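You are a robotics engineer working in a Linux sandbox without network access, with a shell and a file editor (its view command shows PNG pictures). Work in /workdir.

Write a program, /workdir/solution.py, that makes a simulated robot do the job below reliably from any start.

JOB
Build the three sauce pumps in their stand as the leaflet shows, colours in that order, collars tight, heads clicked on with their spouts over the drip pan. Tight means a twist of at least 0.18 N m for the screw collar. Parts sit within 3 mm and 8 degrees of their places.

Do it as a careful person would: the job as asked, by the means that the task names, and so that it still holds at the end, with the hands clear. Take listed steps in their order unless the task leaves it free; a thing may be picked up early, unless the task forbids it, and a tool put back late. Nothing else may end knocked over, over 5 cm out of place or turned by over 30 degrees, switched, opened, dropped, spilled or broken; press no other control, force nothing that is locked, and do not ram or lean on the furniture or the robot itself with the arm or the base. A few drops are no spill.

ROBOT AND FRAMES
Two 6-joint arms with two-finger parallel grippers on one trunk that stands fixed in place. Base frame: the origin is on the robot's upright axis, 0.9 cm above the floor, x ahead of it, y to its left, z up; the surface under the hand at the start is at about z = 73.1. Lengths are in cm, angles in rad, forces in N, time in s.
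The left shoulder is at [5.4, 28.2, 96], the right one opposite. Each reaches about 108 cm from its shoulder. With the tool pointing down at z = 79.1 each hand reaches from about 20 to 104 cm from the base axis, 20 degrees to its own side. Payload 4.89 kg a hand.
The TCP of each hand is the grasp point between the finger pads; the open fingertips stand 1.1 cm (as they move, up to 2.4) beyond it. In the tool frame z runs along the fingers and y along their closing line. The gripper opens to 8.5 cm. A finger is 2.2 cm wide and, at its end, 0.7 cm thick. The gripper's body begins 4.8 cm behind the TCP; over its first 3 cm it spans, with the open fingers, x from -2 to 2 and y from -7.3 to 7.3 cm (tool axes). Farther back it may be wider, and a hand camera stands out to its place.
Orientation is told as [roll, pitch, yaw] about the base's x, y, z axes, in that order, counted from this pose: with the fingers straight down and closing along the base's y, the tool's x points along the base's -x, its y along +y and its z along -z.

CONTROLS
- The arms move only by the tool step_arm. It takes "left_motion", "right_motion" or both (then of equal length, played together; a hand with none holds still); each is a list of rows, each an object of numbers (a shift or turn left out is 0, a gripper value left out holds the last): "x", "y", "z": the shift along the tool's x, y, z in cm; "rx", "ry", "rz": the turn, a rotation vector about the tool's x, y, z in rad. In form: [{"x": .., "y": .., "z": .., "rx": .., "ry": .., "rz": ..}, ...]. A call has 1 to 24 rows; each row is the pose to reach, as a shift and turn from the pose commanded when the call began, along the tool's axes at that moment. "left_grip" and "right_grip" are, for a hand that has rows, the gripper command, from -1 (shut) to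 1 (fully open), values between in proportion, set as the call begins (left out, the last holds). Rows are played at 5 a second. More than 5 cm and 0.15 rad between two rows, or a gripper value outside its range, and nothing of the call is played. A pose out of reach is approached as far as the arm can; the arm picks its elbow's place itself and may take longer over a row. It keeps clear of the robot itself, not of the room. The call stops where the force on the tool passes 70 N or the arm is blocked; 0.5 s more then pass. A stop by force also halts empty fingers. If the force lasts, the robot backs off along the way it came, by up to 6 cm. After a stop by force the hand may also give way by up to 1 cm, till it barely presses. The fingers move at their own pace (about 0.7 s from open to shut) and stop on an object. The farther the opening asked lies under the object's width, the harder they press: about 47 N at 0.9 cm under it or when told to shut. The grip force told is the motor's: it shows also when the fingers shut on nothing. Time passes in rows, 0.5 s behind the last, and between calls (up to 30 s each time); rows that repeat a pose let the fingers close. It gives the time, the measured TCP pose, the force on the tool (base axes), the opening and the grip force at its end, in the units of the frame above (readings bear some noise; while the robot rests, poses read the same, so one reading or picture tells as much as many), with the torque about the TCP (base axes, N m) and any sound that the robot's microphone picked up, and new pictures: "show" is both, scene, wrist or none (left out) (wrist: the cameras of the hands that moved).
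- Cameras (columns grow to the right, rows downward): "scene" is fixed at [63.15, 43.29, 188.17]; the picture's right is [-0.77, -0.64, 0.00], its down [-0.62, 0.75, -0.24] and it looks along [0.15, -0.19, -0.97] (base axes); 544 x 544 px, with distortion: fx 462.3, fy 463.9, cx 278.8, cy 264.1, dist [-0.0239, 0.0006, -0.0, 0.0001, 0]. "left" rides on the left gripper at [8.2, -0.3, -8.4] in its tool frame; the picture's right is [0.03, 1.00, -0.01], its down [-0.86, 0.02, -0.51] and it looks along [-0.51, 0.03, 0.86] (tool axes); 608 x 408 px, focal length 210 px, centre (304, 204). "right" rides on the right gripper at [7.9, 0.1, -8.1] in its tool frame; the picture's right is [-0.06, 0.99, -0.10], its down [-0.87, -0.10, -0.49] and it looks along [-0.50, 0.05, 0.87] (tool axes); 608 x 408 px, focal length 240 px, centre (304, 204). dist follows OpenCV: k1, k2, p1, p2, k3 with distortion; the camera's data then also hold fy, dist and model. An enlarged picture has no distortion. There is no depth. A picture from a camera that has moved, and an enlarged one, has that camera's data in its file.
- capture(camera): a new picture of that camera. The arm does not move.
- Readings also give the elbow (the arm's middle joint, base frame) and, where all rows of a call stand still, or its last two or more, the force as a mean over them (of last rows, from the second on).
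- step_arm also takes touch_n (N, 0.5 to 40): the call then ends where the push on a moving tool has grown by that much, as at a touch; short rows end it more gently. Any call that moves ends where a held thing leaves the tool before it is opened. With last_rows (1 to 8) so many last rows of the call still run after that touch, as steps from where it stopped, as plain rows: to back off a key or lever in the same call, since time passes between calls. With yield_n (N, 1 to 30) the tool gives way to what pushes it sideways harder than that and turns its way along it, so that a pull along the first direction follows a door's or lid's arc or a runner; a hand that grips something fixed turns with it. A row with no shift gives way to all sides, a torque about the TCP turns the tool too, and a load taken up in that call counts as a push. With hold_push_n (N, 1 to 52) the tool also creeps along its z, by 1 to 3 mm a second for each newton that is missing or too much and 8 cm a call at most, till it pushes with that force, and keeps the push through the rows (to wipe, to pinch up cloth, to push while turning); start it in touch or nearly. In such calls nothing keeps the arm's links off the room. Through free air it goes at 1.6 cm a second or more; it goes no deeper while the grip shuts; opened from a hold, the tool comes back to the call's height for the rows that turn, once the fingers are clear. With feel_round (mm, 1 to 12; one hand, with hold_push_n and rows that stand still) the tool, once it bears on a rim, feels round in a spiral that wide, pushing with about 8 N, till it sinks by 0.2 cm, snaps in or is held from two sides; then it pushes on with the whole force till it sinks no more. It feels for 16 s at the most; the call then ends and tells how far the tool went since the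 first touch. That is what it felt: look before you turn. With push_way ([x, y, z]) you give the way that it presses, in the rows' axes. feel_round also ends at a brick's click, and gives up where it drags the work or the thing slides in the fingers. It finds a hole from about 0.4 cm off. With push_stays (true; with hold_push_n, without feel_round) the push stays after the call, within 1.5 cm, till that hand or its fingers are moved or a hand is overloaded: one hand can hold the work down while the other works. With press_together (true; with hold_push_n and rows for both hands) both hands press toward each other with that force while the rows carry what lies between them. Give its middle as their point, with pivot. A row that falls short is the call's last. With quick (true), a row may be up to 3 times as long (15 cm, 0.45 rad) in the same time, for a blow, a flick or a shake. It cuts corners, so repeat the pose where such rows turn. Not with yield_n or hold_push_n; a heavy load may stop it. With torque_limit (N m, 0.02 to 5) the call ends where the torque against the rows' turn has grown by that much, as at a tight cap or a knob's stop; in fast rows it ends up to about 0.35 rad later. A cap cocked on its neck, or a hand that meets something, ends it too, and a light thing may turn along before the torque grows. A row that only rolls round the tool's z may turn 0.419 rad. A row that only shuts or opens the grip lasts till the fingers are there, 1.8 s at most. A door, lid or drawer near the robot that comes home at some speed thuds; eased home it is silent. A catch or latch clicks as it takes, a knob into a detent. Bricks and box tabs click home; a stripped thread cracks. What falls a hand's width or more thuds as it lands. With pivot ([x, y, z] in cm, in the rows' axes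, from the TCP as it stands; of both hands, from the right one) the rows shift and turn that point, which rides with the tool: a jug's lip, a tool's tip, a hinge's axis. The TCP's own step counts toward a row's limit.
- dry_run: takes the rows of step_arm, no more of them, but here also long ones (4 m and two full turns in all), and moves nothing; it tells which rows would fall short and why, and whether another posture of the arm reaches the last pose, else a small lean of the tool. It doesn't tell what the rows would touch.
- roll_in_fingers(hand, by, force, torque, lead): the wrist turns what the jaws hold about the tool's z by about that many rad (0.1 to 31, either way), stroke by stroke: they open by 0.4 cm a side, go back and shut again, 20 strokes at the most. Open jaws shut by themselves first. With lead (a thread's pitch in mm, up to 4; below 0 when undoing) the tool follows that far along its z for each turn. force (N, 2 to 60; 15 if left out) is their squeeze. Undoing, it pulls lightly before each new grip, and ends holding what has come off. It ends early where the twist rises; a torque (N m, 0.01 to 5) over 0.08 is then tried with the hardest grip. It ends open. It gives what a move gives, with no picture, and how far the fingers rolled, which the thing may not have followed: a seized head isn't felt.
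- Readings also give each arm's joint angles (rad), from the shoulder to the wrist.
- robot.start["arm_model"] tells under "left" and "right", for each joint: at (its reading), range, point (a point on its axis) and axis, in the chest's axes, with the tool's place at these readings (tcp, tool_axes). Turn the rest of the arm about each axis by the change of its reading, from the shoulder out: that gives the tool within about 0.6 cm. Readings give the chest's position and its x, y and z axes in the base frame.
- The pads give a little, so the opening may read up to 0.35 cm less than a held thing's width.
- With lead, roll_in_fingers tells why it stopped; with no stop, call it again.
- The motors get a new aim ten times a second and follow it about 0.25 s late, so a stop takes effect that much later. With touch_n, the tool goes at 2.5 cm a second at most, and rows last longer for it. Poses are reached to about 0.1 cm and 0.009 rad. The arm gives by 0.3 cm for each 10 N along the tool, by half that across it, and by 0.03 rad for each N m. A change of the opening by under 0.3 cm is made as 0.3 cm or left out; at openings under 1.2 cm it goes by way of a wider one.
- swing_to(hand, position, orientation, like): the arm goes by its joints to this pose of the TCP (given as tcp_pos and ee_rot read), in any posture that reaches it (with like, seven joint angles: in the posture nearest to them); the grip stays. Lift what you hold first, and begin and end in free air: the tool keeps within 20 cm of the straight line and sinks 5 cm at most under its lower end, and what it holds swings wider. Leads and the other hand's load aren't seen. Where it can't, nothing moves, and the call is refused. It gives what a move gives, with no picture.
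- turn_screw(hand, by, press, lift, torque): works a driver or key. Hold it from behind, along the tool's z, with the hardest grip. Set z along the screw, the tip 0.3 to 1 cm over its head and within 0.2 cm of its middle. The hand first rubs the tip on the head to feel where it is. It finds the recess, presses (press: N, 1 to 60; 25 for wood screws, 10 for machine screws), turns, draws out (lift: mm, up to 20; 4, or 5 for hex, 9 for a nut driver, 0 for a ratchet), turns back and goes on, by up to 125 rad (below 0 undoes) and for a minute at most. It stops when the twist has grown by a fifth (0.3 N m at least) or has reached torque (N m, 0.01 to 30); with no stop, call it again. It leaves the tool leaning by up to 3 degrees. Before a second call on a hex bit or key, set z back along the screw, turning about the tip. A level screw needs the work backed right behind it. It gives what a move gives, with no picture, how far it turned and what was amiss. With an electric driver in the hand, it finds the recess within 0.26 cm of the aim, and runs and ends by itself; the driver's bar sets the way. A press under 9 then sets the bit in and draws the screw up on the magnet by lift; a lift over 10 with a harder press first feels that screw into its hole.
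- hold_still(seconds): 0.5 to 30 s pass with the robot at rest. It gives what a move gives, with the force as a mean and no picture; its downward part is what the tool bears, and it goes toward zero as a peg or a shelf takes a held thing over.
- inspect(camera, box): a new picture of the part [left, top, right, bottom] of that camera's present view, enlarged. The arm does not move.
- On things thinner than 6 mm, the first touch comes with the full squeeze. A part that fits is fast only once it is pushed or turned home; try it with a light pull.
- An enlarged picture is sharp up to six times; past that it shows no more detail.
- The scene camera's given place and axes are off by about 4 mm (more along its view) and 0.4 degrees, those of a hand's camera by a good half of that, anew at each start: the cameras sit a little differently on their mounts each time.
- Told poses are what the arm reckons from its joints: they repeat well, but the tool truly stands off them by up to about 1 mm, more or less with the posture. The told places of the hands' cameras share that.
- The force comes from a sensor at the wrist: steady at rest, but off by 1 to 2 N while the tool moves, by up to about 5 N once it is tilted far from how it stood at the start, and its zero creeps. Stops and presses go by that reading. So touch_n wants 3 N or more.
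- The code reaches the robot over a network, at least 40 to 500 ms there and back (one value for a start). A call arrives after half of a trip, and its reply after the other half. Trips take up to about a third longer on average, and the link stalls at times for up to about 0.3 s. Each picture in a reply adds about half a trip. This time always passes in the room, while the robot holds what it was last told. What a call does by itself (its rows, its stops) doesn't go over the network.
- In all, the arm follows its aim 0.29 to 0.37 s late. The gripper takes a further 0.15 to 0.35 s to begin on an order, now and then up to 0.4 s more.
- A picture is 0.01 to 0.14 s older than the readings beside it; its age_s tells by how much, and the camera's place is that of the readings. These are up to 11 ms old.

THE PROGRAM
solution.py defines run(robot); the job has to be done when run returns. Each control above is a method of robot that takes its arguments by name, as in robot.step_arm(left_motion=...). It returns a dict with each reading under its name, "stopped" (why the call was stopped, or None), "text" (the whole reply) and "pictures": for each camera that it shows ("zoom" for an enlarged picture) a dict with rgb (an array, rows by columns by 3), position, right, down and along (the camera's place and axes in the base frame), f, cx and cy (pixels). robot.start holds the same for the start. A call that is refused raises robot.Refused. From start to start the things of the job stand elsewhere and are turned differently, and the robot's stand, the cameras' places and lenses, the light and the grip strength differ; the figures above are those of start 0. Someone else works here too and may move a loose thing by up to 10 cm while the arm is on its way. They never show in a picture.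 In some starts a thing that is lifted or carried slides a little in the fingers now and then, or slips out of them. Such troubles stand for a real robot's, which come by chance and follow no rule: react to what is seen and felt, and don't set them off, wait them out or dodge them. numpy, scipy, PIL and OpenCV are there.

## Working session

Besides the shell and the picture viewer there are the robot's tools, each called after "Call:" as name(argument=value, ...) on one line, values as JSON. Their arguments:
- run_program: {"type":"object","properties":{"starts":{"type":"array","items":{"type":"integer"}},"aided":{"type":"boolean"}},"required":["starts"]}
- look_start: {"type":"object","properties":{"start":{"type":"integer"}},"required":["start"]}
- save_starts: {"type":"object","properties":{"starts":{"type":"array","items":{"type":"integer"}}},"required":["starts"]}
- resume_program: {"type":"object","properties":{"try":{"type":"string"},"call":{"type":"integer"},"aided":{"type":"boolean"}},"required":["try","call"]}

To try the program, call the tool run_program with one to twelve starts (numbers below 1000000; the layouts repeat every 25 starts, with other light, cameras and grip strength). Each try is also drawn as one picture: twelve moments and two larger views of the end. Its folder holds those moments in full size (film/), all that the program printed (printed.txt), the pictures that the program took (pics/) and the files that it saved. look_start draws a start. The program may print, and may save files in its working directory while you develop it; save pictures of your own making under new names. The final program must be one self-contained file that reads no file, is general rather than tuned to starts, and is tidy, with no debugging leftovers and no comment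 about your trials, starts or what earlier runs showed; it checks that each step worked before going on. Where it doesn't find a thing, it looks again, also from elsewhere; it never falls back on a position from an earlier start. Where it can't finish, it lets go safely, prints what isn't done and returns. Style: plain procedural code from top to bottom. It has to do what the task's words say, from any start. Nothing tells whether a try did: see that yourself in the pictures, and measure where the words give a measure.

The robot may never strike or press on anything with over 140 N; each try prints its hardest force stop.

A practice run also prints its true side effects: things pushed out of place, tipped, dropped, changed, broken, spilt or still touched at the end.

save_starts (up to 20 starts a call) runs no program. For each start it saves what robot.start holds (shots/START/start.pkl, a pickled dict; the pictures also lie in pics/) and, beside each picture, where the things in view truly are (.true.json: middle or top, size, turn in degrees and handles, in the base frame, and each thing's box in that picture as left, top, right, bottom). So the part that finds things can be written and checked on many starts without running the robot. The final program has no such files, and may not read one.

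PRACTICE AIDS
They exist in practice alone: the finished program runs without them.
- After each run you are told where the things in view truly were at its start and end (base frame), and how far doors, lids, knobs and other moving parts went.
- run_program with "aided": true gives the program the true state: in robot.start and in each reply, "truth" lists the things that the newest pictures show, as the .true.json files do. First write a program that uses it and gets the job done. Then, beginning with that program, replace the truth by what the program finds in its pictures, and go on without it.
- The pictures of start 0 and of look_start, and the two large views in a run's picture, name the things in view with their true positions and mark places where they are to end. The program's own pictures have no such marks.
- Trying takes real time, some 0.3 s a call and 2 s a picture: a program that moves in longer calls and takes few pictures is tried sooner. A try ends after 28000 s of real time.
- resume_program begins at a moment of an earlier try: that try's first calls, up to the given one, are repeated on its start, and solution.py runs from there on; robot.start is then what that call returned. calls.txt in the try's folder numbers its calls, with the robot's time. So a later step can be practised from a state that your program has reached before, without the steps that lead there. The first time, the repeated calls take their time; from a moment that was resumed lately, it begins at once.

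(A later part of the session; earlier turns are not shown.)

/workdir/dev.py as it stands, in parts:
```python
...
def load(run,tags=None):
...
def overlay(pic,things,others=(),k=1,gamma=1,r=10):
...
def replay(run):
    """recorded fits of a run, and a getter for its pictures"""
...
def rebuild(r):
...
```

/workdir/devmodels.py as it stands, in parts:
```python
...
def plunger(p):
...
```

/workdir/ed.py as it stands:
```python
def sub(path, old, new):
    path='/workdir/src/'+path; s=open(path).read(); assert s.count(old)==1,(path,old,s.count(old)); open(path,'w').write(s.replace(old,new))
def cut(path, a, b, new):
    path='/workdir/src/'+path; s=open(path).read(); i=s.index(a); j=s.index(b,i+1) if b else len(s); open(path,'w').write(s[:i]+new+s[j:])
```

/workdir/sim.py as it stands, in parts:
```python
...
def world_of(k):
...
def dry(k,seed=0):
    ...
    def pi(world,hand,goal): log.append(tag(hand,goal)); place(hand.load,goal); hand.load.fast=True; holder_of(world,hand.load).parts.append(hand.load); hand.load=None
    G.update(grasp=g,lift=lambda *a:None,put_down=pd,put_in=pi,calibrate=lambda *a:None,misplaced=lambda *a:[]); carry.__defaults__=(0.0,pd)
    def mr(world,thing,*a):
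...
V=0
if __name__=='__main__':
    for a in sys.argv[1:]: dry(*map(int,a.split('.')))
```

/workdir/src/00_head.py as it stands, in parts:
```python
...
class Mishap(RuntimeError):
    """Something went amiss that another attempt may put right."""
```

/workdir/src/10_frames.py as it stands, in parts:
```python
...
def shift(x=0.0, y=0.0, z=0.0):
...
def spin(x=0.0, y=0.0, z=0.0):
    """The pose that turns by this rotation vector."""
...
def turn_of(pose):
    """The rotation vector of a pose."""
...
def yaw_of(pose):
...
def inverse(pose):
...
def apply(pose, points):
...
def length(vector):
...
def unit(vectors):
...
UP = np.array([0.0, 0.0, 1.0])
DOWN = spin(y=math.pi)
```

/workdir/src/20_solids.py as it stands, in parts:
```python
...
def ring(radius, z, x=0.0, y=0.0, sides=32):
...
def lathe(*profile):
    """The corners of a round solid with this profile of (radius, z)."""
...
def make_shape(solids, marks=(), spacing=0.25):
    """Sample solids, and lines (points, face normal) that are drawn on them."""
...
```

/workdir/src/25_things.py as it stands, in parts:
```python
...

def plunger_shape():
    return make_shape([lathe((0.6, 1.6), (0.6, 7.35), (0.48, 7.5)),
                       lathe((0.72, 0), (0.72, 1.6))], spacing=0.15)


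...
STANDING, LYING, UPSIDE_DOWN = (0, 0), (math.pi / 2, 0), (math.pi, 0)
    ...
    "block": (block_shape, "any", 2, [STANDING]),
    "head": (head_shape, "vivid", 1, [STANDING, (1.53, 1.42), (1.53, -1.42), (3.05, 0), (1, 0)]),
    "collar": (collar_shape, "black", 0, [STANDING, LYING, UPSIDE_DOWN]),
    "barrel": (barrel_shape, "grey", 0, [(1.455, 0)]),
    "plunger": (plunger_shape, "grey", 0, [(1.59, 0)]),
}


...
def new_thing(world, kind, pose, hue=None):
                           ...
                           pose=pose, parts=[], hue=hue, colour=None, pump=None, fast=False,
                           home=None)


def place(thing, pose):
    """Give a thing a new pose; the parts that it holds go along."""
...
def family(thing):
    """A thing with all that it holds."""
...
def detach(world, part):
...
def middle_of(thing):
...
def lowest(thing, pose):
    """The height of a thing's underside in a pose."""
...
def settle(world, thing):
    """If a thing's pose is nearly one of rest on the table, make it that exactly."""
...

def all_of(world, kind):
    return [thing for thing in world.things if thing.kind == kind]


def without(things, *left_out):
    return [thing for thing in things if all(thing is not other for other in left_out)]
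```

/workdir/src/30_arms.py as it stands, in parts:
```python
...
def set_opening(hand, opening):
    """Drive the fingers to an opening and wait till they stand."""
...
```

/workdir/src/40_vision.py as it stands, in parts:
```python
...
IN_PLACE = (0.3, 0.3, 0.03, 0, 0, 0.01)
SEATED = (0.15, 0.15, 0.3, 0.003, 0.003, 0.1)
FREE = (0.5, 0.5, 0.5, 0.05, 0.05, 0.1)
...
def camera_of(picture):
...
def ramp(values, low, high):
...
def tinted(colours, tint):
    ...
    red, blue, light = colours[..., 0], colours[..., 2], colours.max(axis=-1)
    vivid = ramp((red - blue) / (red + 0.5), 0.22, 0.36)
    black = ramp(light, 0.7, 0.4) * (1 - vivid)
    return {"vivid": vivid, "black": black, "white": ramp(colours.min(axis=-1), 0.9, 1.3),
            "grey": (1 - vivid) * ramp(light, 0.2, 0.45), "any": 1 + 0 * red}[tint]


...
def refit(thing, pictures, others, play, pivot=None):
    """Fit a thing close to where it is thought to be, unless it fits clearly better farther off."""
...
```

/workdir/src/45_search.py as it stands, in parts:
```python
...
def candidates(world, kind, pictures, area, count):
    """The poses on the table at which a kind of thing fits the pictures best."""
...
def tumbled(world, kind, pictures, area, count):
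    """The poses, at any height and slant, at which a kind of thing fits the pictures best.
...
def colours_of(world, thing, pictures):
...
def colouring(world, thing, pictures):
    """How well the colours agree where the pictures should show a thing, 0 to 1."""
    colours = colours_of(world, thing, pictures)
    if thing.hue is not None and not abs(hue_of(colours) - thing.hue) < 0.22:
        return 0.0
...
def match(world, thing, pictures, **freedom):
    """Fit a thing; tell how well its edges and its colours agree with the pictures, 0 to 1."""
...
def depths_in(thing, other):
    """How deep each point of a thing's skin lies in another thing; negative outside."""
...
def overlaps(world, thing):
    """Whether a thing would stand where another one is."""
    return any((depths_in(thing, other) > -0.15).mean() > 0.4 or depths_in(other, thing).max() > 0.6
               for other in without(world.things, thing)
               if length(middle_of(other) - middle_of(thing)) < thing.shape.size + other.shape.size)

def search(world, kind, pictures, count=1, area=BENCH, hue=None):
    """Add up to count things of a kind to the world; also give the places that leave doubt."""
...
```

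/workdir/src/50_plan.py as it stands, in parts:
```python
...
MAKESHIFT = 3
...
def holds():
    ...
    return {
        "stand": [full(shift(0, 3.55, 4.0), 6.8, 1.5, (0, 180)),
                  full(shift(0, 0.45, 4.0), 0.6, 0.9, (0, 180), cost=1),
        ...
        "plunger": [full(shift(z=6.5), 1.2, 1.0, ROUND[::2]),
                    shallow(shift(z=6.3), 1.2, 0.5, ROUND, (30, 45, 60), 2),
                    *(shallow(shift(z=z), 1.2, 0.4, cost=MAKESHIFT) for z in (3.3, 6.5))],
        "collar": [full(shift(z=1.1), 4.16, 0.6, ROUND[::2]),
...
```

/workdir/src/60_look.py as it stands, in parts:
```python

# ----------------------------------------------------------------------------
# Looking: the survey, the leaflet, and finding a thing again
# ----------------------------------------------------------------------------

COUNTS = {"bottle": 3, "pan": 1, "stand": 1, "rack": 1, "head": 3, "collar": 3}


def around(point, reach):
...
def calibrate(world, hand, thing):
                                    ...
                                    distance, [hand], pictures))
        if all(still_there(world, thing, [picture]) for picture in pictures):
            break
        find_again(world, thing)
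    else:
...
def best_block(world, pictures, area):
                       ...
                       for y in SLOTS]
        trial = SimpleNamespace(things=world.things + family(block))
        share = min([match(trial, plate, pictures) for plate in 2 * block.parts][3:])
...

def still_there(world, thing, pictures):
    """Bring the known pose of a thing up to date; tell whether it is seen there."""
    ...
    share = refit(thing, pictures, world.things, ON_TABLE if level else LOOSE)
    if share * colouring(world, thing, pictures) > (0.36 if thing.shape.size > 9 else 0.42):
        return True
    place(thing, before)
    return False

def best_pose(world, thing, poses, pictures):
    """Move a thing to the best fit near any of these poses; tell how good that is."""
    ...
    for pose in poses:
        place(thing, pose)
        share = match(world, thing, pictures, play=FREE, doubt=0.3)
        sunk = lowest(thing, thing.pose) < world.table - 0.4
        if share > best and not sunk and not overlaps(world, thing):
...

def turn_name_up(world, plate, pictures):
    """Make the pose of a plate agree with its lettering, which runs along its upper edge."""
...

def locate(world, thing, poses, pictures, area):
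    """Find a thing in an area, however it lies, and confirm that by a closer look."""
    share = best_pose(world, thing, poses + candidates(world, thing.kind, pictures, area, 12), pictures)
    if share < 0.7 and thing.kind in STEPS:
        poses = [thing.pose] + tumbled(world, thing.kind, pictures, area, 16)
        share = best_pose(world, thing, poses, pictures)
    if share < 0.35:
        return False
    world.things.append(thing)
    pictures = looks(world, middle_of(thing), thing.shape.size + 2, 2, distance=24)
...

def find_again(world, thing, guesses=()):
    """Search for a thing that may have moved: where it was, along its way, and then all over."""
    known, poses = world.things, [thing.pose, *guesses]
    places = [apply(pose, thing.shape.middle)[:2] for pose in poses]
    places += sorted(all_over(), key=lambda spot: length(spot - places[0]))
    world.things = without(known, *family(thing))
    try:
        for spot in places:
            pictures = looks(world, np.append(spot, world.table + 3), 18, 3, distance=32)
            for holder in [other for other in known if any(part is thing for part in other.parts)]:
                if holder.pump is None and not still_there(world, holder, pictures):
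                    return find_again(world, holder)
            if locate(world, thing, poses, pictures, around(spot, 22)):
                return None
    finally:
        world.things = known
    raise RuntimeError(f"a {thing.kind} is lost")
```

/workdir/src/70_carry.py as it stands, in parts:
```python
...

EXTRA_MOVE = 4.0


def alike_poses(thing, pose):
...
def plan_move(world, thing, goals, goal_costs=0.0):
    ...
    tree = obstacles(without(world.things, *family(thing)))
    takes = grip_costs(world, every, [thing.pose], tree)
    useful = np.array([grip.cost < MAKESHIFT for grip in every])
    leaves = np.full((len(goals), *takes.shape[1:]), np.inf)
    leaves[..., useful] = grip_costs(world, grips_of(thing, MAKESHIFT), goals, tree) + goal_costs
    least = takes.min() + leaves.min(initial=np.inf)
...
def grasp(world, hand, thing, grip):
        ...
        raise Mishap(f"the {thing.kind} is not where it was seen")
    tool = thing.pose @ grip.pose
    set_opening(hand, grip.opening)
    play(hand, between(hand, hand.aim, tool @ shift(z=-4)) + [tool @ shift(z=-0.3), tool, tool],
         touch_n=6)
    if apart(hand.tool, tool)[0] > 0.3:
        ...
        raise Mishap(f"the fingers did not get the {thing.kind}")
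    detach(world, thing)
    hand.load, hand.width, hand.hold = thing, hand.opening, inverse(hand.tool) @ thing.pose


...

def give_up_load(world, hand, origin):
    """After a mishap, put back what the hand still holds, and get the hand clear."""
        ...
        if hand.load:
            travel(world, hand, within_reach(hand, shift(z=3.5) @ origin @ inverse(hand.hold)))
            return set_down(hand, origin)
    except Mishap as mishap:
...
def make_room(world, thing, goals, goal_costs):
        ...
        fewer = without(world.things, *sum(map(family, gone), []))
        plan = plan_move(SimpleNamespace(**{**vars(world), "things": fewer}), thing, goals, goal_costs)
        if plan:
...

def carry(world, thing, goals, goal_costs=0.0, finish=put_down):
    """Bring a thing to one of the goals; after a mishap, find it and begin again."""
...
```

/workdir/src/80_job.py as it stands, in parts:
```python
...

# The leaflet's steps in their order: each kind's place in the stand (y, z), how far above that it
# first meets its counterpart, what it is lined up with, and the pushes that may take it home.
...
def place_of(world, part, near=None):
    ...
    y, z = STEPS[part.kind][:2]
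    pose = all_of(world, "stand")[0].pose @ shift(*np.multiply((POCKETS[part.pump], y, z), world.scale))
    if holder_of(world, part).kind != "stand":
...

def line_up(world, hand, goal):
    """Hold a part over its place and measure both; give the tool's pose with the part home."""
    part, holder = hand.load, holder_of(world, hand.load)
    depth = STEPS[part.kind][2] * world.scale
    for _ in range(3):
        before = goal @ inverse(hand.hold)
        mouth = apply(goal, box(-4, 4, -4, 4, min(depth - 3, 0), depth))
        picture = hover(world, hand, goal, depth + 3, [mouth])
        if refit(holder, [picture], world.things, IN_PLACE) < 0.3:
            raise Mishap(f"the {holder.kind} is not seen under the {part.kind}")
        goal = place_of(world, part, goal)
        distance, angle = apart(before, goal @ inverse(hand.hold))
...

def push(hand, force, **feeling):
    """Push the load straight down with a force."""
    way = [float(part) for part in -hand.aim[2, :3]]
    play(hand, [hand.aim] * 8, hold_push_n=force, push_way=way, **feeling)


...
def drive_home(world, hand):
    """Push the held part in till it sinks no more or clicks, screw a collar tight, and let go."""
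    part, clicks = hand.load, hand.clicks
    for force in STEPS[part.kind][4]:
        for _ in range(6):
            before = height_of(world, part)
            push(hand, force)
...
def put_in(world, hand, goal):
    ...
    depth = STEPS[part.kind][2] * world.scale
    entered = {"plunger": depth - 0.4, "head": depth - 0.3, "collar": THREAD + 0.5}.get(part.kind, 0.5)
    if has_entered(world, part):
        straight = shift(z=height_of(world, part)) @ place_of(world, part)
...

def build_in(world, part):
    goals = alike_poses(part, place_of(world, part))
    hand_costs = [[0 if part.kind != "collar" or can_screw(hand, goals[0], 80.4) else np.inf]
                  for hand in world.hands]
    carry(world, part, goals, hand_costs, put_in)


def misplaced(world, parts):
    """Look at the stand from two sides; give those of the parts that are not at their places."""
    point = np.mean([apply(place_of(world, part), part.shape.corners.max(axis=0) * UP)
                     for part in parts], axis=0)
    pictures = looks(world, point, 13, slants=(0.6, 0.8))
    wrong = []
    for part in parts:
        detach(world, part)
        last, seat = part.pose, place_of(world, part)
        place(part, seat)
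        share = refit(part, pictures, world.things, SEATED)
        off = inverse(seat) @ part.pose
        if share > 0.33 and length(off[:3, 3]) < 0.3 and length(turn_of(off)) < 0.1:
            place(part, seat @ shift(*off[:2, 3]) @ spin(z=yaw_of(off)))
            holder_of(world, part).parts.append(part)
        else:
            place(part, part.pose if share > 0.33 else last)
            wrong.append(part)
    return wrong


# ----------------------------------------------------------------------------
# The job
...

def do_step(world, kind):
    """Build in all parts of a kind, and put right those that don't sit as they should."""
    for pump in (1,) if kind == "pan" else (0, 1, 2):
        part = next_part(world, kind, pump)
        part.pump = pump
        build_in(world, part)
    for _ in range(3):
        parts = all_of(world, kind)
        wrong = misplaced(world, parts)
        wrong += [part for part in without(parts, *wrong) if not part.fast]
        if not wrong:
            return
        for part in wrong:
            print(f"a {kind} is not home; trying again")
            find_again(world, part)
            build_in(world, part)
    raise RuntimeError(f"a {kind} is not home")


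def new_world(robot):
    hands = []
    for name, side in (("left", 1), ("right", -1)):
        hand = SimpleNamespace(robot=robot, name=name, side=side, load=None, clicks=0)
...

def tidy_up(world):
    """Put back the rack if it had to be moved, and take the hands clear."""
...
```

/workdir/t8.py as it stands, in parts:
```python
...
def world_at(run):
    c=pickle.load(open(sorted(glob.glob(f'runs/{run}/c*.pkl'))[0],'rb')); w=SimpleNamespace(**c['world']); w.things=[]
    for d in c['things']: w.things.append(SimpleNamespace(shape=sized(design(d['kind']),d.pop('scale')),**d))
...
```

View /workdir/tmp/a.png

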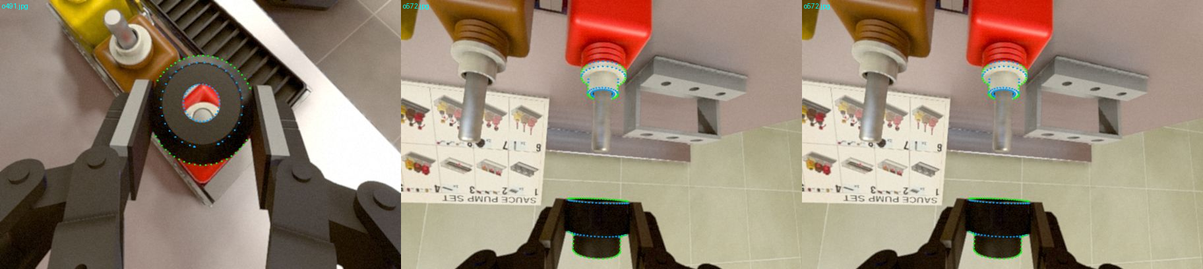

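```bash
cd /workdir && python3 - <<'E'
from ed import *
# colours
sub('40_vision.py','''    vivid = ramp((red - blue) / (red + 0.5), 0.22, 0.36)
    black = ramp(light, 0.7, 0.4) * (1 - vivid)
    return {"vivid": vivid, "black": black, "white": ramp(colours.min(axis=-1), 0.9, 1.3),
            "grey": (1 - vivid) * ramp(light, 0.2, 0.45), "any": 1 + 0 * red}[tint]''','''    warmth = (red - blue) / (red + 0.5)
    pale = ramp(warmth, 0.36, 0.22)
    return {"vivid": ramp(warmth, 0.14, 0.3), "black": pale * ramp(light, 0.7, 0.4),
            "grey": pale * ramp(light, 0.2, 0.45), "white": ramp(colours.min(axis=-1), 0.9, 1.3),
            "any": 1 + 0 * red}[tint]''')
# stand grip
sub('50_plan.py','full(shift(0, 3.55, 4.0), 6.8, 1.5, (0, 180))','full(shift(0, 3.55, 4.0), 6.8, 1.1, (0, 180), TILTS[8:11])')
sub('25_things.py','home=None)','home=None, misses=[])')
# no drift of height or tilt
sub('60_look.py','''    if share * colouring(world, thing, pictures) > (0.36 if thing.shape.size > 9 else 0.42):
        return True
''','''    if share * colouring(world, thing, pictures) > 0.4:
        if level:
            keep_level(thing, before)
        return True
''')
sub('25_things.py','''def all_of(''','''def keep_level(thing, before):
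    """Give a thing the height and the slant that it had before, at its new place and turn."""
    middle = apply(before, thing.shape.middle)
    place(thing, shift(*middle_of(thing)[:2], middle[2]) @ spin(z=yaw_of(thing.pose @ inverse(before)))
          @ shift(*-middle) @ before)


def all_of(''')
sub('60_look.py','''        if all(still_there(world, thing, [picture]) for picture in pictures):
            break
''','''        if all(still_there(world, thing, [picture], 0.3) for picture in pictures):
            break
''')
sub('60_look.py','def still_there(world, thing, pictures):','def still_there(world, thing, pictures, enough=0.4):')
sub('60_look.py','colouring(world, thing, pictures) > 0.4:','colouring(world, thing, pictures) > enough:')
# nested parts
sub('45_search.py','''    """Whether a thing would stand where another one is."""
    return any((depths_in(thing, other) > -0.15).mean() > 0.4 or depths_in(other, thing).max() > 0.6
               for other in without(world.things, thing)
               if length(middle_of(other) - middle_of(thing)) < thing.shape.size + other.shape.size)''','''    """Whether a thing would stand where another one is, unless both are parts of one pump."""
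    for other in without(world.things, thing):
        near = length(middle_of(other) - middle_of(thing)) < thing.shape.size + other.shape.size
        nested = (other.pump is not None and other.kind != thing.kind
                  and length(other.pose[:2, 3] - thing.pose[:2, 3]) < 0.8 and thing.pose[2, 2] > 0.98)
        if near and not nested and ((depths_in(thing, other) > -0.15).mean() > 0.4
                                    or depths_in(other, thing).max() > 0.6):
            return True
    return False''')
# failed grips
sub('70_carry.py','''    takes = grip_costs(world, every, [thing.pose], tree)
''','''    takes = grip_costs(world, every, [thing.pose], tree)
    for miss in thing.misses:
        takes += [1.5 * (np.abs(grip.pose - miss).max() < 0.6) for grip in every]
''')
sub('70_carry.py','''    tool = thing.pose @ grip.pose
    set_opening(hand, grip.opening)
''','''    tool = thing.pose @ grip.pose
    thing.misses.append(grip.pose)
    set_opening(hand, grip.opening)
''')
sub('70_carry.py','''    detach(world, thing)
    hand.load, hand.width''','''    thing.misses.pop()
    detach(world, thing)
    hand.load, hand.width''')
cut('70_carry.py','def carry(',None,'''def advance(world, thing, goals, goal_costs, finish):
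    """Make one move with a thing toward its goals, or clear up a mishap; tell whether it is there."""
    plan, origin = plan_move(world, thing, goals, goal_costs), thing.pose
    if not plan:
        make_room(world, thing, goals, goal_costs)
        return False
    try:
        grasp(world, plan.hand, thing, plan.grip)
        origin = thing.pose
        (finish if plan.final else put_down)(world, plan.hand, plan.goal)
        return plan.final
    except Mishap as mishap:
        trouble, *suspects = mishap.args
        print(f"{trouble}; trying again")
        give_up_load(world, plan.hand, origin)
    for suspect in suspects:
        find_again(world, suspect)
    find_again(world, thing, [origin, plan.goal])
    return False


def carry(world, thing, goals, goal_costs=0.0):
    """Put a thing down at one of the goals."""
    if not any(advance(world, thing, goals, goal_costs, put_down) for _ in range(ATTEMPTS)):
        raise RuntimeError(f"the {thing.kind} could not be moved")
''')
sub('70_carry.py','EXTRA_MOVE = 4.0\n','EXTRA_MOVE = 4.0\nATTEMPTS = 12\n')
sub('80_job.py','''        picture = hover(world, hand, goal, depth + 3, [mouth])
        if refit(holder, [picture], world.things, IN_PLACE) < 0.3:
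            raise Mishap(f"the {holder.kind} is not seen under the {part.kind}")
''','''        ahead = unit(before[:2, 0])
        lead = ((before @ hand.mount)[:2, 3] - goal[:2, 3]) @ ahead
        aside = min(0.6 * lead - 4, 0) * ahead * (part.kind in ("collar", "head"))
        picture, known = hover(world, hand, shift(*aside) @ goal, depth + 3, [mouth]), holder.pose
        if refit(holder, [picture], world.things, IN_PLACE) < 0.3:
            place(holder, known)
            raise Mishap(f"the {holder.kind} is not seen under the {part.kind}", stand_of(world))
        keep_level(holder, known)
''')
sub('80_job.py','''    """Hold a part over its place and measure both; give the tool's pose with the part home."""
''','''    """Hold a part over its place and measure both; give the tool's pose with the part home.

    A part that would hide its counterpart from the camera is held a little aside.
    """
''')
cut('80_job.py','def build_in(','def misplaced','''def build_in(world, part):
    for _ in range(ATTEMPTS):
        goals = alike_poses(part, place_of(world, part))
        hand_costs = [[0 if part.kind != "collar" or can_screw(hand, goals[0], 80.4) else np.inf]
                      for hand in world.hands]
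        if advance(world, part, goals, hand_costs, put_in):
            return
    raise RuntimeError(f"a {part.kind} could not be put in")


''')
sub('80_job.py','''def push(hand, force, **feeling):
    """Push the load straight down with a force."""
    way = [float(part) for part in -hand.aim[2, :3]]
    play(hand, [hand.aim] * 8, hold_push_n=force, push_way=way, **feeling)
''','''def push(hand, force, sway=0.0, **feeling):
    """Push the load straight down with a force, going twice round a circle if it is to sway."""
    way = [float(part) for part in -hand.aim[2, :3]]
    circle = [shift(*point) @ hand.aim for point in ring(sway, 0, sides=9) if sway]
    play(hand, 2 * circle + [hand.aim] * (4 if sway else 8), hold_push_n=force, push_way=way, **feeling)
''')
sub('80_job.py','''    part, clicks = hand.load, hand.clicks
''','''    part, clicks = hand.load, hand.clicks
    if part.kind == "pan":
        push(hand, 4, sway=0.3)
''')
sub('80_job.py','''    entered = {"plunger": depth - 0.4, "head": depth - 0.3, "collar": THREAD + 0.5}.get(part.kind, 0.5)
''','''    entered = {"pan": depth + 0.4, "plunger": depth - 0.4, "collar": THREAD + 0.5,
               "head": depth - 0.3}.get(part.kind, 0.5)
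''')
import re
for f in ('80_job.py',):
    s=open('src/'+f).read(); s=s.replace('all_of(world, "stand")[0]','stand_of(world)'); open('src/'+f,'w').write(s)
sub('25_things.py','''def without(''','''def stand_of(world):
    return all_of(world, "stand")[0]


def without(''')
E
grep -n "STEPS" src/[0-7]*.py
```

```text
src/60_look.py:276:    if share < 0.7 and thing.kind in STEPS:
```

```bash
cd /workdir && python3 - <<'E'
from ed import *
s=open('src/80_job.py').read()
i=s.index("# The leaflet's steps in their order"); j=s.index('def line_up(')
blk=s[i:j]; open('src/80_job.py','w').write(s[:i]+s[j:])
open('src/27_pumps.py','w').write('''

# ----------------------------------------------------------------------------
# Where the parts belong
# ----------------------------------------------------------------------------

'''+blk+'''def nooks(world, part):
    """The poses in which a part may have dropped into any of the pumps."""
    if part.pump is None:
        return []
    y, z, depth = STEPS[part.kind][:3]
    return [stand_of(world).pose @ shift(*np.multiply((x, y, z + rise), world.scale))
            for x in POCKETS for rise in (0, THREAD, depth - 0.2)]
''')
sub('60_look.py','''def locate(world, thing, poses, pictures, area):
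    """Find a thing in an area, however it lies, and confirm that by a closer look."""
    share = best_pose(world, thing, poses + candidates(world, thing.kind, pictures, area, 12), pictures)
    if share < 0.7 and thing.kind in STEPS:
        poses = [thing.pose] + tumbled(world, thing.kind, pictures, area, 16)
        share = best_pose(world, thing, poses, pictures)
    if share < 0.35:
        return False
''','''def glimpse(world, thing, poses, pictures, area):
    """Move a thing to where it fits best in an area, however it lies; tell how good that is."""
    poses = poses + nooks(world, thing) + candidates(world, thing.kind, pictures, area, 20)
    share = best_pose(world, thing, poses, pictures)
    if share < 0.7 and thing.kind in STEPS:
        poses = [thing.pose] + tumbled(world, thing.kind, pictures, area, 20)
        share = best_pose(world, thing, poses, pictures)
    return share


def locate(world, thing, poses, pictures, area):
    """Find a thing in an area, and confirm that by a closer look."""
    if glimpse(world, thing, poses, pictures, area) < 0.3:
        return False
''')
sub('60_look.py','''        place(thing, pose)
        share = match(world, thing, pictures, play=FREE, doubt=0.3)
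''','''        if thing.kind == "pan" and pose[2, 2] < 0:
            pose = pose @ shift(*2 * thing.shape.middle) @ DOWN
        place(thing, pose)
        share = match(world, thing, pictures, play=FREE, doubt=0.3)
''')
E
cat > t12.py <<'E'
# offline replay of the first looks of find_again episodes
from dev import *
import sys,re
def world_from(run,r):
    c=[f for f in sorted(glob.glob(f'runs/{run}/c*.pkl')) if int(f[-7:-4])<r['calls'][0]][-1]
    c=pickle.load(open(c,'rb')); w=SimpleNamespace(**c['world']); w.scale=r['scale']
    t,w.things=rebuild(r); S=stand_of(w)
    for o in w.things:
        p=apply(inverse(S.pose),o.pose[:3,3])
        if o.kind in STEPS and abs(p[0])<11 and abs(p[1])<7: o.pump=int(round(p[0]/7.7))+1
    same=[d for d in c['things'] if d['kind']==t.kind and (d['colour'] or ' ')[0].upper()==r['fit'][-1]]
    t.hue=same[0]['hue'] if same else None; t.pump=0 if t.kind in STEPS else None
    w.hands=[SimpleNamespace(name=n,side=s,load=None,opening=8.5) for n,s in (('left',1),('right',-1))]
    return w,t
if __name__=='__main__':
  for a in sys.argv[1:]:
    run,*only=a.split(':')
    R,pics,F=replay(run); log=open(f'runs/{run}/log.txt').read()
    for c0 in map(int,only or re.findall(r'(\d+)@\d+ FIND AGAIN',log)):
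        r=next(r for r in R if len(r['calls'])==3 and r['calls'][0]>c0 and r['play'] is None)
        w,t=world_from(run,r); P=pics(r['calls'],r['mount'])
        spot=np.mean([apply(camera_of(p),unit(np.append((np.array([304,204])-p.centre)/p.f,1))*32) for p in P],0); t0=time.time()
        s=glimpse(w,t,[],P,around(spot,22)); end=re.search(r'found again \w+ (.*)',log[log.index('\n%d@'%r['calls'][-1]):])
        print(run[4:],c0,r['fit'],'%.2f'%s,t.pose[:3,3].round(1),'t%.0f'%math.degrees(math.acos(t.pose[2,2])),'%.0fs'%(time.time()-t0),'| was',end and re.sub(' +',' ',end[1]),flush=True)
E
export OMP_NUM_THREADS=1; python3 t12.py 015_start25 015_start6 015_start8 > tmp/o1 2>&1 & python3 t12.py 015_start27 015_start3 >tmp/o2 2>&1; wait; cat tmp/o1 tmp/o2
```

```text
start25 71 pan 0.79 [72.1 -5.7 73.1] t2 1s | was [72.06 -5.68 73.15] t0 y91
start25 140 plateR 0.82 [75.  -7.5 73.2] t90 2s | was [79.11 -7.55 73.21] t90 y-90
start25 254 bottleB 0.63 [73.7 57.3 75.6] t90 7s | was [73.68 57.25 75.67] t90 y-173
start25 351 bottleY 0.80 [76.2 38.2 73. ] t0 2s | was [76.25 38.21 73.06] t0 y49
start25 406 barrel 0.75 [75.3 19.9 75.3] t0 3s | was None
start6 103 plateB 0.55 [73.9  9.  73.8] t1 7s | was [73.98 8.99 77.94] t179 y-94
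start6 191 pan 0.65 [79.5 24.  74.5] t1 7s | was [79.74 23.96 77.02] t176 y88
start8 272 pan 0.81 [ 84.6 -25.1  74.4] t4 1s | was [ 84.56 -25.18 74.53] t0 y148
start8 345 bottleY 0.85 [65.8 -2.4 77.1] t91 2s | was [65.72 -2.27 77.02] t90 y-23
start8 385 barrel 0.70 [57.5 40.  74.9] t84 8s | was [57.58 39.98 74.94] t83 y94
start8 420 barrel 0.74 [87.  49.  75.3] t87 2s | was [86.97 49.04 74.94] t83 y-121
start8 476 plunger 0.58 [76.3 27.4 79.1] t2 8s | was [76.49 27.15 79.21] t1 y18
start8 527 plunger 0.55 [82.7 12.7 75.4] t92 7s | was [98.44 27.42 75.22] t91 y-84
start27 123 plateR 0.86 [80.9  0.5 74.9] t89 2s | was [80.77 0.41 75.01] t90 y-93
start27 185 plateY 0.79 [ 91.6 -19.7  80.6] t180 5s | was [ 91.69 -19.82 76.52] t0 y-119
start27 256 bottleB 0.77 [87.7 15.  77.4] t90 2s | was [87.78 14.99 77.41] t90 y68
start27 302 bottleY 0.78 [73.2 10.4 75.6] t0 1s | was [73.24 10.29 75.59] t0 y-90
start27 339 barrel 0.71 [82.7 37.1 75.6] t86 3s | was [82.67 37.07 75.29] t83 y-86
start27 438 plunger 0.55 [61.6 -1.5 75.5] t92 8s | was [77.68 23.86 75.58] t91 y140
start27 495 collar 0.11 [57.5 15.9 77.5] t179 7s | was [102.69 1.31 76.84] t90 y116
start27 662 headY 0.82 [72.7 -5.5 74.9] t1 2s | was [72.7 -5.53 74.87] t0 y-40
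start3 71 pan 0.81 [70.7 18.3 75. ] t1 1s | was [70.73 18.18 75.11] t0 y76
start3 154 plateY 0.85 [ 80.3 -15.1  76.5] t108 7s | was [ 82.07 -11.82 75.34] t71 y153
start3 265 bottleR 0.80 [81.3 10.6 75.8] t0 2s | was [81.33 10.47 75.8 ] t0 y0
start3 299 barrel 0.72 [69.9 37.3 75.4] t83 2s | was [69.95 37.27 75.5 ] t83 y170
start3 334 barrel 0.86 [89.2 22.6 75.4] t84 3s | was [89.26 22.54 75.5 ] t83 y127
start3 444 plunger 0.60 [82.4 32.8 76. ] t89 7s | was [82.07 32.92 75.79] t91 y-2
```

```bash
cd /workdir && python3 - <<'E'
from ed import *
cut('60_look.py','def best_pose(','def turn_name_up','''def rate_poses(world, thing, poses, pictures):
    """Fit a thing from each of these poses; give (share, pose) for the fits that could be true."""
    rated = []
    for pose in poses:
        if thing.kind == "pan" and pose[2, 2] < 0:
            pose = pose @ shift(*2 * thing.shape.middle) @ DOWN
        place(thing, pose)
        share = match(world, thing, pictures, play=FREE, doubt=0.3)
        if share > 0.3 and lowest(thing, thing.pose) > world.table - 0.4 and not overlaps(world, thing):
            rated.append((share, thing.pose))
    return rated


''')
cut('60_look.py','def glimpse(','def find_again','''def glimpses(world, thing, guesses, pictures, area):
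    """The (share, pose) of each place in an area where a thing may lie, the likeliest first."""
    poses = guesses + nooks(world, thing) + candidates(world, thing.kind, pictures, area, 20)
    rated, distinct = rate_poses(world, thing, poses, pictures), []
    if thing.kind in STEPS and all(share < 0.7 for share, _ in rated):
        rated += rate_poses(world, thing, tumbled(world, thing.kind, pictures, area, 20), pictures)
    for share, pose in sorted(rated, key=lambda pair: -pair[0]):
        if all(length(apply(pose - other, thing.shape.middle)) > 4 for _, other in distinct):
            distinct.append((share, pose))
    return distinct


def locate(world, thing, guesses, pictures, area):
    """Find a thing in an area, however it lies, and confirm that by a closer look."""
    for _, pose in glimpses(world, thing, guesses, pictures, area)[:3]:
        place(thing, pose)
        middle, with_it = middle_of(thing), among(world, world.things + [thing])
        closer = looks(with_it, middle, thing.shape.size + 2, 3, distance=24)
        for share, better in glimpses(world, thing, [pose], closer, around(middle, 4))[:1]:
            if share > 0.4:
                place(thing, better)
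                if thing.kind == "plate":
                    turn_name_up(world, thing, closer)
                settle(world, thing)
                return True
    return False


''')
cut('60_look.py','def find_again(',None,'''def find_again(world, thing, guesses=()):
    """Search for a thing that may have moved: where it was, along its way, and then all over."""
    rest, guesses = among(world, without(world.things, *family(thing))), [thing.pose, *guesses]
    spots = [apply(pose, thing.shape.middle)[:2] for pose in guesses]
    for spot in spots + sorted(all_over(), key=lambda spot: length(spot - spots[0])):
        pictures = looks(rest, np.append(spot, world.table + 3), 18, 3, distance=32)
        place(thing, guesses[0])
        for holder in [other for other in rest.things if other.parts != without(other.parts, thing)]:
            if holder.pump is None and not still_there(rest, holder, pictures):
                return find_again(world, holder)
        detach(world, thing)
        if locate(rest, thing, guesses, pictures, around(spot, 22)):
            return None
    place(thing, guesses[0])
    raise RuntimeError(f"a {thing.kind} is lost")
''')
sub('60_look.py','if other.parts != without(other.parts, thing)]','if any(part is thing for part in other.parts)]')
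sub('25_things.py','''def without(''','''def among(world, things):
    """The world as it would be with only these things."""
    return SimpleNamespace(**{**vars(world), "things": things})


def without(''')
sub('70_carry.py','plan_move(SimpleNamespace(**{**vars(world), "things": fewer}), thing','plan_move(among(world, fewer), thing')
sub('60_look.py','trial = SimpleNamespace(things=world.things + family(block))','trial = among(world, world.things + family(block))')
s=open('t12.py').read()
s=s.replace("s=glimpse(w,t,[],P,around(spot,22));","g=glimpses(w,t,[],P,around(spot,22));").replace("'%.2f'%s,t.pose[:3,3].round(1),'t%.0f'%math.degrees(math.acos(t.pose[2,2])),","*['%.2f %s t%.0f'%(s,p[:3,3].round(1),math.degrees(math.acos(p[2,2]))) for s,p in g[:3]],")
open('t12.py','w').write(s)
E
export OMP_NUM_THREADS=1; python3 t12.py 015_start27:438 015_start8:527
cat > t13.py <<'E'
from t12 import *
import sim
run='015_start3'; R,pics,F=replay(run); r=R[-1]; w,t=world_from(run,r); t.pose=r['pose']; settle(w,t); w.things.append(t); t.pump=1
print(t.pose.round(2),w.table,lowest(t,t.pose))
cv2.imwrite('tmp/a.png',np.hstack([overlay(p,[t],w.things)[...,::-1] for p in pics(r['calls'],r['mount'])]))
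g=grips_of(t)
for name,th in (('all',without(w.things,t)),('norack',[o for o in without(w.things,t) if o.kind!='rack' and (o.kind!='plunger' or o.pump is not None)]),('none',all_of(w,'leaflet'))):
    c=grip_costs(w,g,[t.pose],obstacles(th)); print(name,np.isfinite(c).sum(axis=2),c.min())
E
python3 t13.py
```

```text
start27 438 plunger 0.55 [61.6 -1.5 75.5] t91 0.42 [66.  -9.5 75.6] t84 0.39 [82.  29.1 75.4] t76 8s | was [77.68 23.86 75.58] t91 y140
start8 527 plunger 0.54 [82.7 12.7 75.4] t91 0.42 [105.5   6.8  75.2] t48 0.41 [104.2  15.1  75.4] t42 6s | was [98.44 27.42 75.22] t91 y-84
[[ 0.79 -0.62  0.01 82.07]
 [-0.02 -0.01  1.   32.92]
 [-0.62 -0.79 -0.02 75.79]
 [ 0.    0.    0.    1.  ]] 75.08452505529407 75.08452505529407
all [[153   0]] 3.4506470697224882
norack [[153   0]] 3.4506470697224882
none [[269   0]] 3.4178335882072535
```

View /workdir/tmp/a.png

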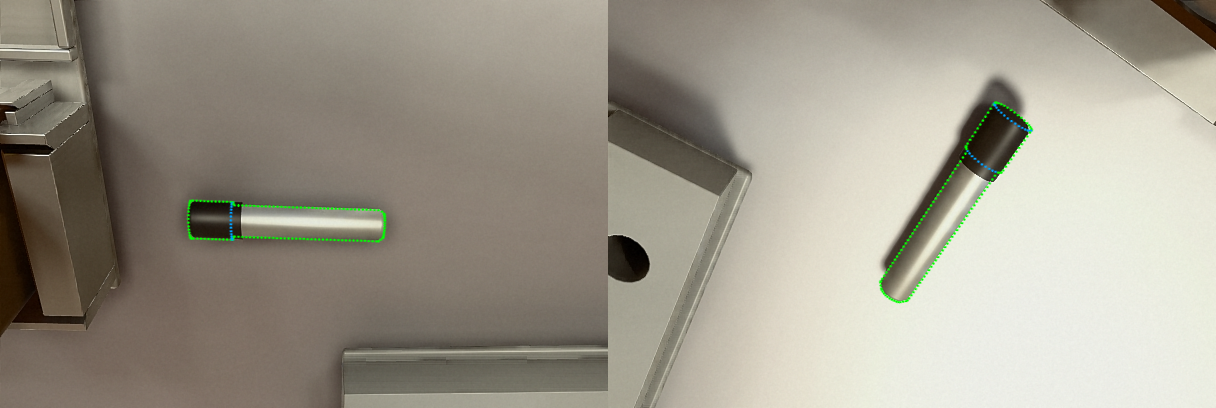

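```bash
cd /workdir && python3 - <<'E'
from ed import *
sub('25_things.py','''def plunger_shape():
    return make_shape([lathe((0.6, 1.6), (0.6, 7.35), (0.48, 7.5)),
                       lathe((0.72, 0), (0.72, 1.6))], spacing=0.15)
''','''def seal_shape():
    """The black lower end of a plunger."""
    return make_shape([lathe((0.72, 0), (0.72, 1.93))])


def plunger_shape():
    return make_shape([lathe((0.6, 1.93), (0.6, 7.35), (0.48, 7.5))] + seal_shape().solids,
                      [(ring(0.72, 1.93)[k:k + 2], ring(1, 0)[k]) for k in range(32)], spacing=0.15)
''')
sub('25_things.py','''    "plunger": (plunger_shape, "grey", 0, [(1.59, 0)]),
''','''    "plunger": (plunger_shape, "grey", 0, [(1.59, 0)]),
    "seal": (seal_shape, "black", 0, []),
''')
sub('45_search.py','''    colours = colours_of(world, thing, pictures)
    if thing.hue''','''    if thing.kind == "plunger" and thing.pose[2, 2] < 0.95:
        return colouring(among(world, without(world.things, thing)),
                         new_thing(world, "seal", thing.pose), pictures)
    colours = colours_of(world, thing, pictures)
    if thing.hue''')
sub('50_plan.py','shallow(shift(z=6.3), 1.2, 0.5, ROUND, (30, 45, 60), 2)','shallow(shift(z=6.3), 1.2, 0.43, FINE, (30, 45, 60), 2)')
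sub('50_plan.py','shallow(shift(z=z), 1.2, 0.4, cost=MAKESHIFT)','shallow(shift(z=z), 1.2, 0.35)')
cut('80_job.py','def misplaced(','# ------','''def misplaced(world, parts):
    """Look at the stand from several sides; give those of the parts that are not at their places."""
    point = np.mean([apply(place_of(world, part), part.shape.corners.max(axis=0) * UP)
                     for part in parts], axis=0)
    pictures = looks(world, point, 13, slants=(0.6, 0.8))
    wrong = []
    for part in parts:
        detach(world, part)
        last, seat = part.pose, place_of(world, part)
        place(part, seat)
        seen = refit(part, pictures, world.things, SEATED) > (0.3 if part.kind == "plunger" else 0.4)
        off = inverse(seat) @ part.pose
        if seen and length(off[:3, 3]) < 0.27 and length(turn_of(off)) < 0.1:
            keep_level(part, seat)
            holder_of(world, part).parts.append(part)
        else:
            place(part, part.pose if seen else last)
            wrong.append(part)
    return wrong


''')
cut('80_job.py','def do_step(','def new_world','''def do_step(world, kind):
    """Build in those parts of a kind that are missing; put right those that don't sit well."""
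    for pump in (1,) if kind == "pan" else (0, 1, 2):
        if all(part.pump != pump for part in all_of(world, kind)):
            part = next_part(world, kind, pump)
            part.pump = pump
            build_in(world, part)
    for _ in range(4):
        parts = all_of(world, kind)
        wrong = misplaced(world, parts)
        wrong += [part for part in without(parts, *wrong) if not part.fast]
        if not wrong:
            return
        print(f"a {kind} is not home; trying again")
        find_again(world, stand_of(world))
        for part in wrong:
            find_again(world, part)
            build_in(world, part)
    raise RuntimeError(f"a {kind} is not home")


''')
E
export OMP_NUM_THREADS=1; python3 t12.py 015_start27:438 015_start8:527:476 015_start3:444; cat t7.py; grep -h "seat" runs/01[45]*/log.txt | python3 -c "
import sys,re,numpy as np,collections
G=collections.defaultdict(list)
for l in sys.stdin:
    m=re.search(r'seat ([a-z]+)\w* ([\d.]+) d \[([^\]]*)\] ([\d.]+)',l)
    if m: v=np.array(m[3].split(),float); G[m[1]].append((np.linalg.norm(v),v[2],float(m[4])))
for k,v in G.items(): v=np.array(v); print(k,np.sort(v[:,0])[-5:].round(2),'z',np.percentile(v[:,1],[0,50,100]).round(2),'deg',v[:,2].max())
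"
```

```text
start27 438 plunger 0.46 [77.6 24.  75.6] t92 8s | was [77.68 23.86 75.58] t91 y140
start8 527 plunger 0.57 [85.4 19.  75.1] t90 6s | was [98.44 27.42 75.22] t91 y-84
start8 476 plunger 0.62 [76.5 27.2 79.1] t0 7s | was [76.49 27.15 79.21] t1 y18
start3 444 plunger 0.61 [82.3 32.9 76.4] t96 0.44 [81.3 10.5 87.3] t2 7s | was [82.07 32.92 75.79] t91 y-2
from sim import *
# plans for fallen parts, and travel paths
w=world_of(5); w.border=table_border(w); S=all_of(w,'stand')[0]; S.pose=shift(84,26,w.table)@spin(z=-math.pi/2); w.things=without(w.things,*all_of(w,'pan'))
G['holder_of']=lambda w,p:S
for kind,rests in (('head',[(3.05,0)]),):
  for r in rests:
    for yaw in (0.3,2.2):
        t=all_of(w,kind)[0]; t.pump=1; p0=t.pose; p=shift(72,32)@spin(z=yaw)@spin(x=r[0])@spin(z=r[1])@shift(*-t.shape.middle); t.pose=shift(z=w.table-lowest(t,p))@p; t0=time.time(); out=[]
        for n in range(6):
            pl=plan_move(w,t,alike_poses(t,place_of(w,t)))
            if not pl: out.append('NONE'); break
            out.append('%s%g %.0f/%.0f'%(pl.hand.name[0],pl.grip.cost,*(math.degrees(math.acos(min(1,-(q@pl.grip.pose)[2,2]))) for q in (t.pose,pl.goal)))); t.pose=pl.goal
            if pl.final: break
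        print(kind,np.round(r,1),out,'%.0fs'%(time.time()-t0),flush=True); t.pose=p0
plate [0.14 0.14 0.15 0.15 0.17] z [-0.11  0.04  0.13] deg 1.3
pan [0.14 0.14 0.22 0.3  0.48] z [-0.09  0.04  0.44] deg 1.9
bottle [0.14 0.19 0.19 0.2  0.22] z [-0.08 -0.01  0.05] deg 0.6
barrel [0.11 0.12 0.16 0.17 0.28] z [-0.04  0.01  0.07] deg 0.2
plunger [0.11 0.11 0.12 0.13 0.16] z [-0.11 -0.03  0.08] deg 0.3
collar [0.11 0.11 0.12 0.2  0.27] z [-0.07 -0.02  0.01] deg 0.4
head [0.09 0.09 0.1  0.11 0.16] z [0.02 0.05 0.13] deg 1.0
```

```bash
cd /workdir && python3 - <<'E'
from ed import *
sub('80_job.py','if seen and length(off[:3, 3]) < 0.27 and length(turn_of(off)) < 0.1:','if seen and length(off[:2, 3]) < 0.4 and abs(off[2, 3]) < 0.23 and length(turn_of(off)) < 0.1:')
sub('25_things.py','(3.05, 0), (1, 0)]','(3.05, 0), (-1.25, 0)]')
cut('80_job.py','def tidy_up(',None,'''def clear_hands(world):
    """Put down what a hand still holds, and take both hands away from the work."""
    for hand in world.hands:
        if hand.load:
            give_up_load(world, hand)
    for hand in world.hands:
        take_turn(world, hand)


def prepare(world):
    world.things = []
    survey(world)
    world.border = table_border(world)
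    world.order = read_leaflet(world)


def finish_off(world):
    """Put back the rack if it had to be moved, and check once more all parts that show."""
    for rack in all_of(world, "rack"):
        if rack.home is not None:
            carry(world, rack, rack.home[None])
            rack.home = None
    for kind in ("plate", "pan", "head"):
        do_step(world, kind)


def persist(world, action, *details):
    """Do a stage of the job; if it fails, clear the hands and take it up again."""
    for _ in range(3):
        try:
            action(world, *details)
            return True
        except (RuntimeError, world.hands[0].robot.Refused) as trouble:
            print(trouble.args[0])
        if action is not clear_hands:
            persist(world, clear_hands)
    return False


def run(robot):
    world = new_world(robot)
    stages = [("finding the parts", prepare), ("setting up the stand", set_stand)]
    stages += [(f"the step with the {kind}", do_step, kind) for kind in STEPS]
    stages += [("the last check", finish_off), ("clearing the hands", clear_hands)]
    while stages and persist(world, *stages[0][1:]):
        stages.pop(0)
    if stages:
        print("Not done:", "; ".join(stage[0] for stage in stages))
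    else:
        print("The three pumps are built.")
''')
sub('70_carry.py','''def give_up_load(world, hand, origin):''','''def give_up_load(world, hand):''')
sub('70_carry.py','''            travel(world, hand, within_reach(hand, shift(z=3.5) @ origin @ inverse(hand.hold)))
            return set_down(hand, origin)''','''            travel(world, hand, within_reach(hand, shift(z=3.5) @ hand.origin @ inverse(hand.hold)))
            return set_down(hand, hand.origin)''')
sub('70_carry.py','''    hand.load, hand.width, hand.hold = thing, hand.opening, inverse(hand.tool) @ thing.pose
''','''    hand.load, hand.origin = thing, thing.pose
    hand.width, hand.hold = hand.opening, inverse(hand.tool) @ thing.pose
''')
sub('70_carry.py','''        origin = thing.pose
        (finish''','''        (finish''')
sub('70_carry.py','give_up_load(world, plan.hand, origin)','give_up_load(world, plan.hand)')
s=open('sim.py').read(); s=s.replace("; carry.__defaults__=(0.0,pd)",""); open('sim.py','w').write(s)
s=open('t7.py').read(); s=s.replace("(('head',[(3.05,0)]),)","(('head',[(3.05,0),(1.53,1.42)]),('plunger',[(1.59,0)]),('collar',[UPSIDE_DOWN]))").replace("w=world_of(5);","w=world_of(int(sys.argv[1])); print(w.scale);"); open('t7.py','w').write(s)
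E
export OMP_NUM_THREADS=1; python3 t7.py 5 > tmp/o1 & python3 t7.py 8; wait; cat tmp/o1
```

```text
0.9224619364999533
head [3. 0.] ['l3 1/1', 'l3 48/66', 'l0 27/45'] 127s
head [3. 0.] ['l3 48/66', 'l0 27/45'] 63s
head [1.5 1.4] ['l3 31/60', 'l0 0/0'] 6s
head [1.5 1.4] ['l3 27/61', 'l0 0/0'] 60s
plunger [1.6 0. ] ['l2 46/45'] 5s
plunger [1.6 0. ] ['l2 32/60'] 5s
collar [3.1 0. ] ['l0 45/45', 'l0 45/45'] 43s
collar [3.1 0. ] ['l0 45/45', 'l0 45/45'] 42s
0.9686364280512462
head [3. 0.] ['l3 1/1', 'r3 48/66', 'l0 27/45'] 71s
head [3. 0.] ['l3 48/66', 'l0 42/30'] 35s
head [1.5 1.4] ['l3 31/60', 'l0 0/0'] 3s
head [1.5 1.4] ['l3 27/61', 'l0 0/0'] 35s
plunger [1.6 0. ] ['l2 46/45'] 4s
plunger [1.6 0. ] ['l2 31/60'] 4s
collar [3.1 0. ] ['l0 45/45', 'l0 45/45'] 36s
collar [3.1 0. ] ['l0 45/45', 'l0 45/45'] 35s
```

```bash
cd /workdir && grep -h -B1 "not where\|has moved\|moved" runs/0*/log.txt | grep -v "^--" | sed -E 's/ +/ /g' | cut -c1-130 | head -20
```

```text
 File "solution.py", line 1309, in set_stand
 raise RuntimeError("the stand is not where it was put")
RuntimeError: the stand is not where it was put
305@760 fit collar 0.81 d [0.05 0.03 0. ] 0.5deg [ 70.02 -15.96 73.15] t0 y61
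305@760 PRINT the collar is not where it was seen; trying again
169@487 fit plateB 0.07 d [-0.13 -0.09 -0. ] 4.1deg [83.6 -6.57 73.73] t21 y8 hue nan/0.81
169@487 PRINT the plate is not where it was seen; trying again
418@1244 fit headR 0.01 d [-0.19 -0.24 0. ] 1.9deg [ 77.5 -24.5 73.54] t0 y52 hue nan/0.02
418@1244 PRINT the head is not where it was seen; trying again
60@183 fit pan 0.33 d [-0.08 -0.06 -0. ] 2.3deg [77.64 25.5 73.79] t0 y93
60@183 PRINT the pan is not where it was seen; trying again
276@750 fit barrel 0.06 d [0.06 0.26 0.01] 2.6deg [100.37 58.14 75.37] t83 y-42
276@750 PRINT the barrel is not where it was seen; trying again
358@957 fit collar 0.01 d [ 0.09 -0.1 0. ] 0.3deg [65.3 -8.83 74.91] t0 y2
358@957 PRINT the collar is not where it was seen; trying again
```

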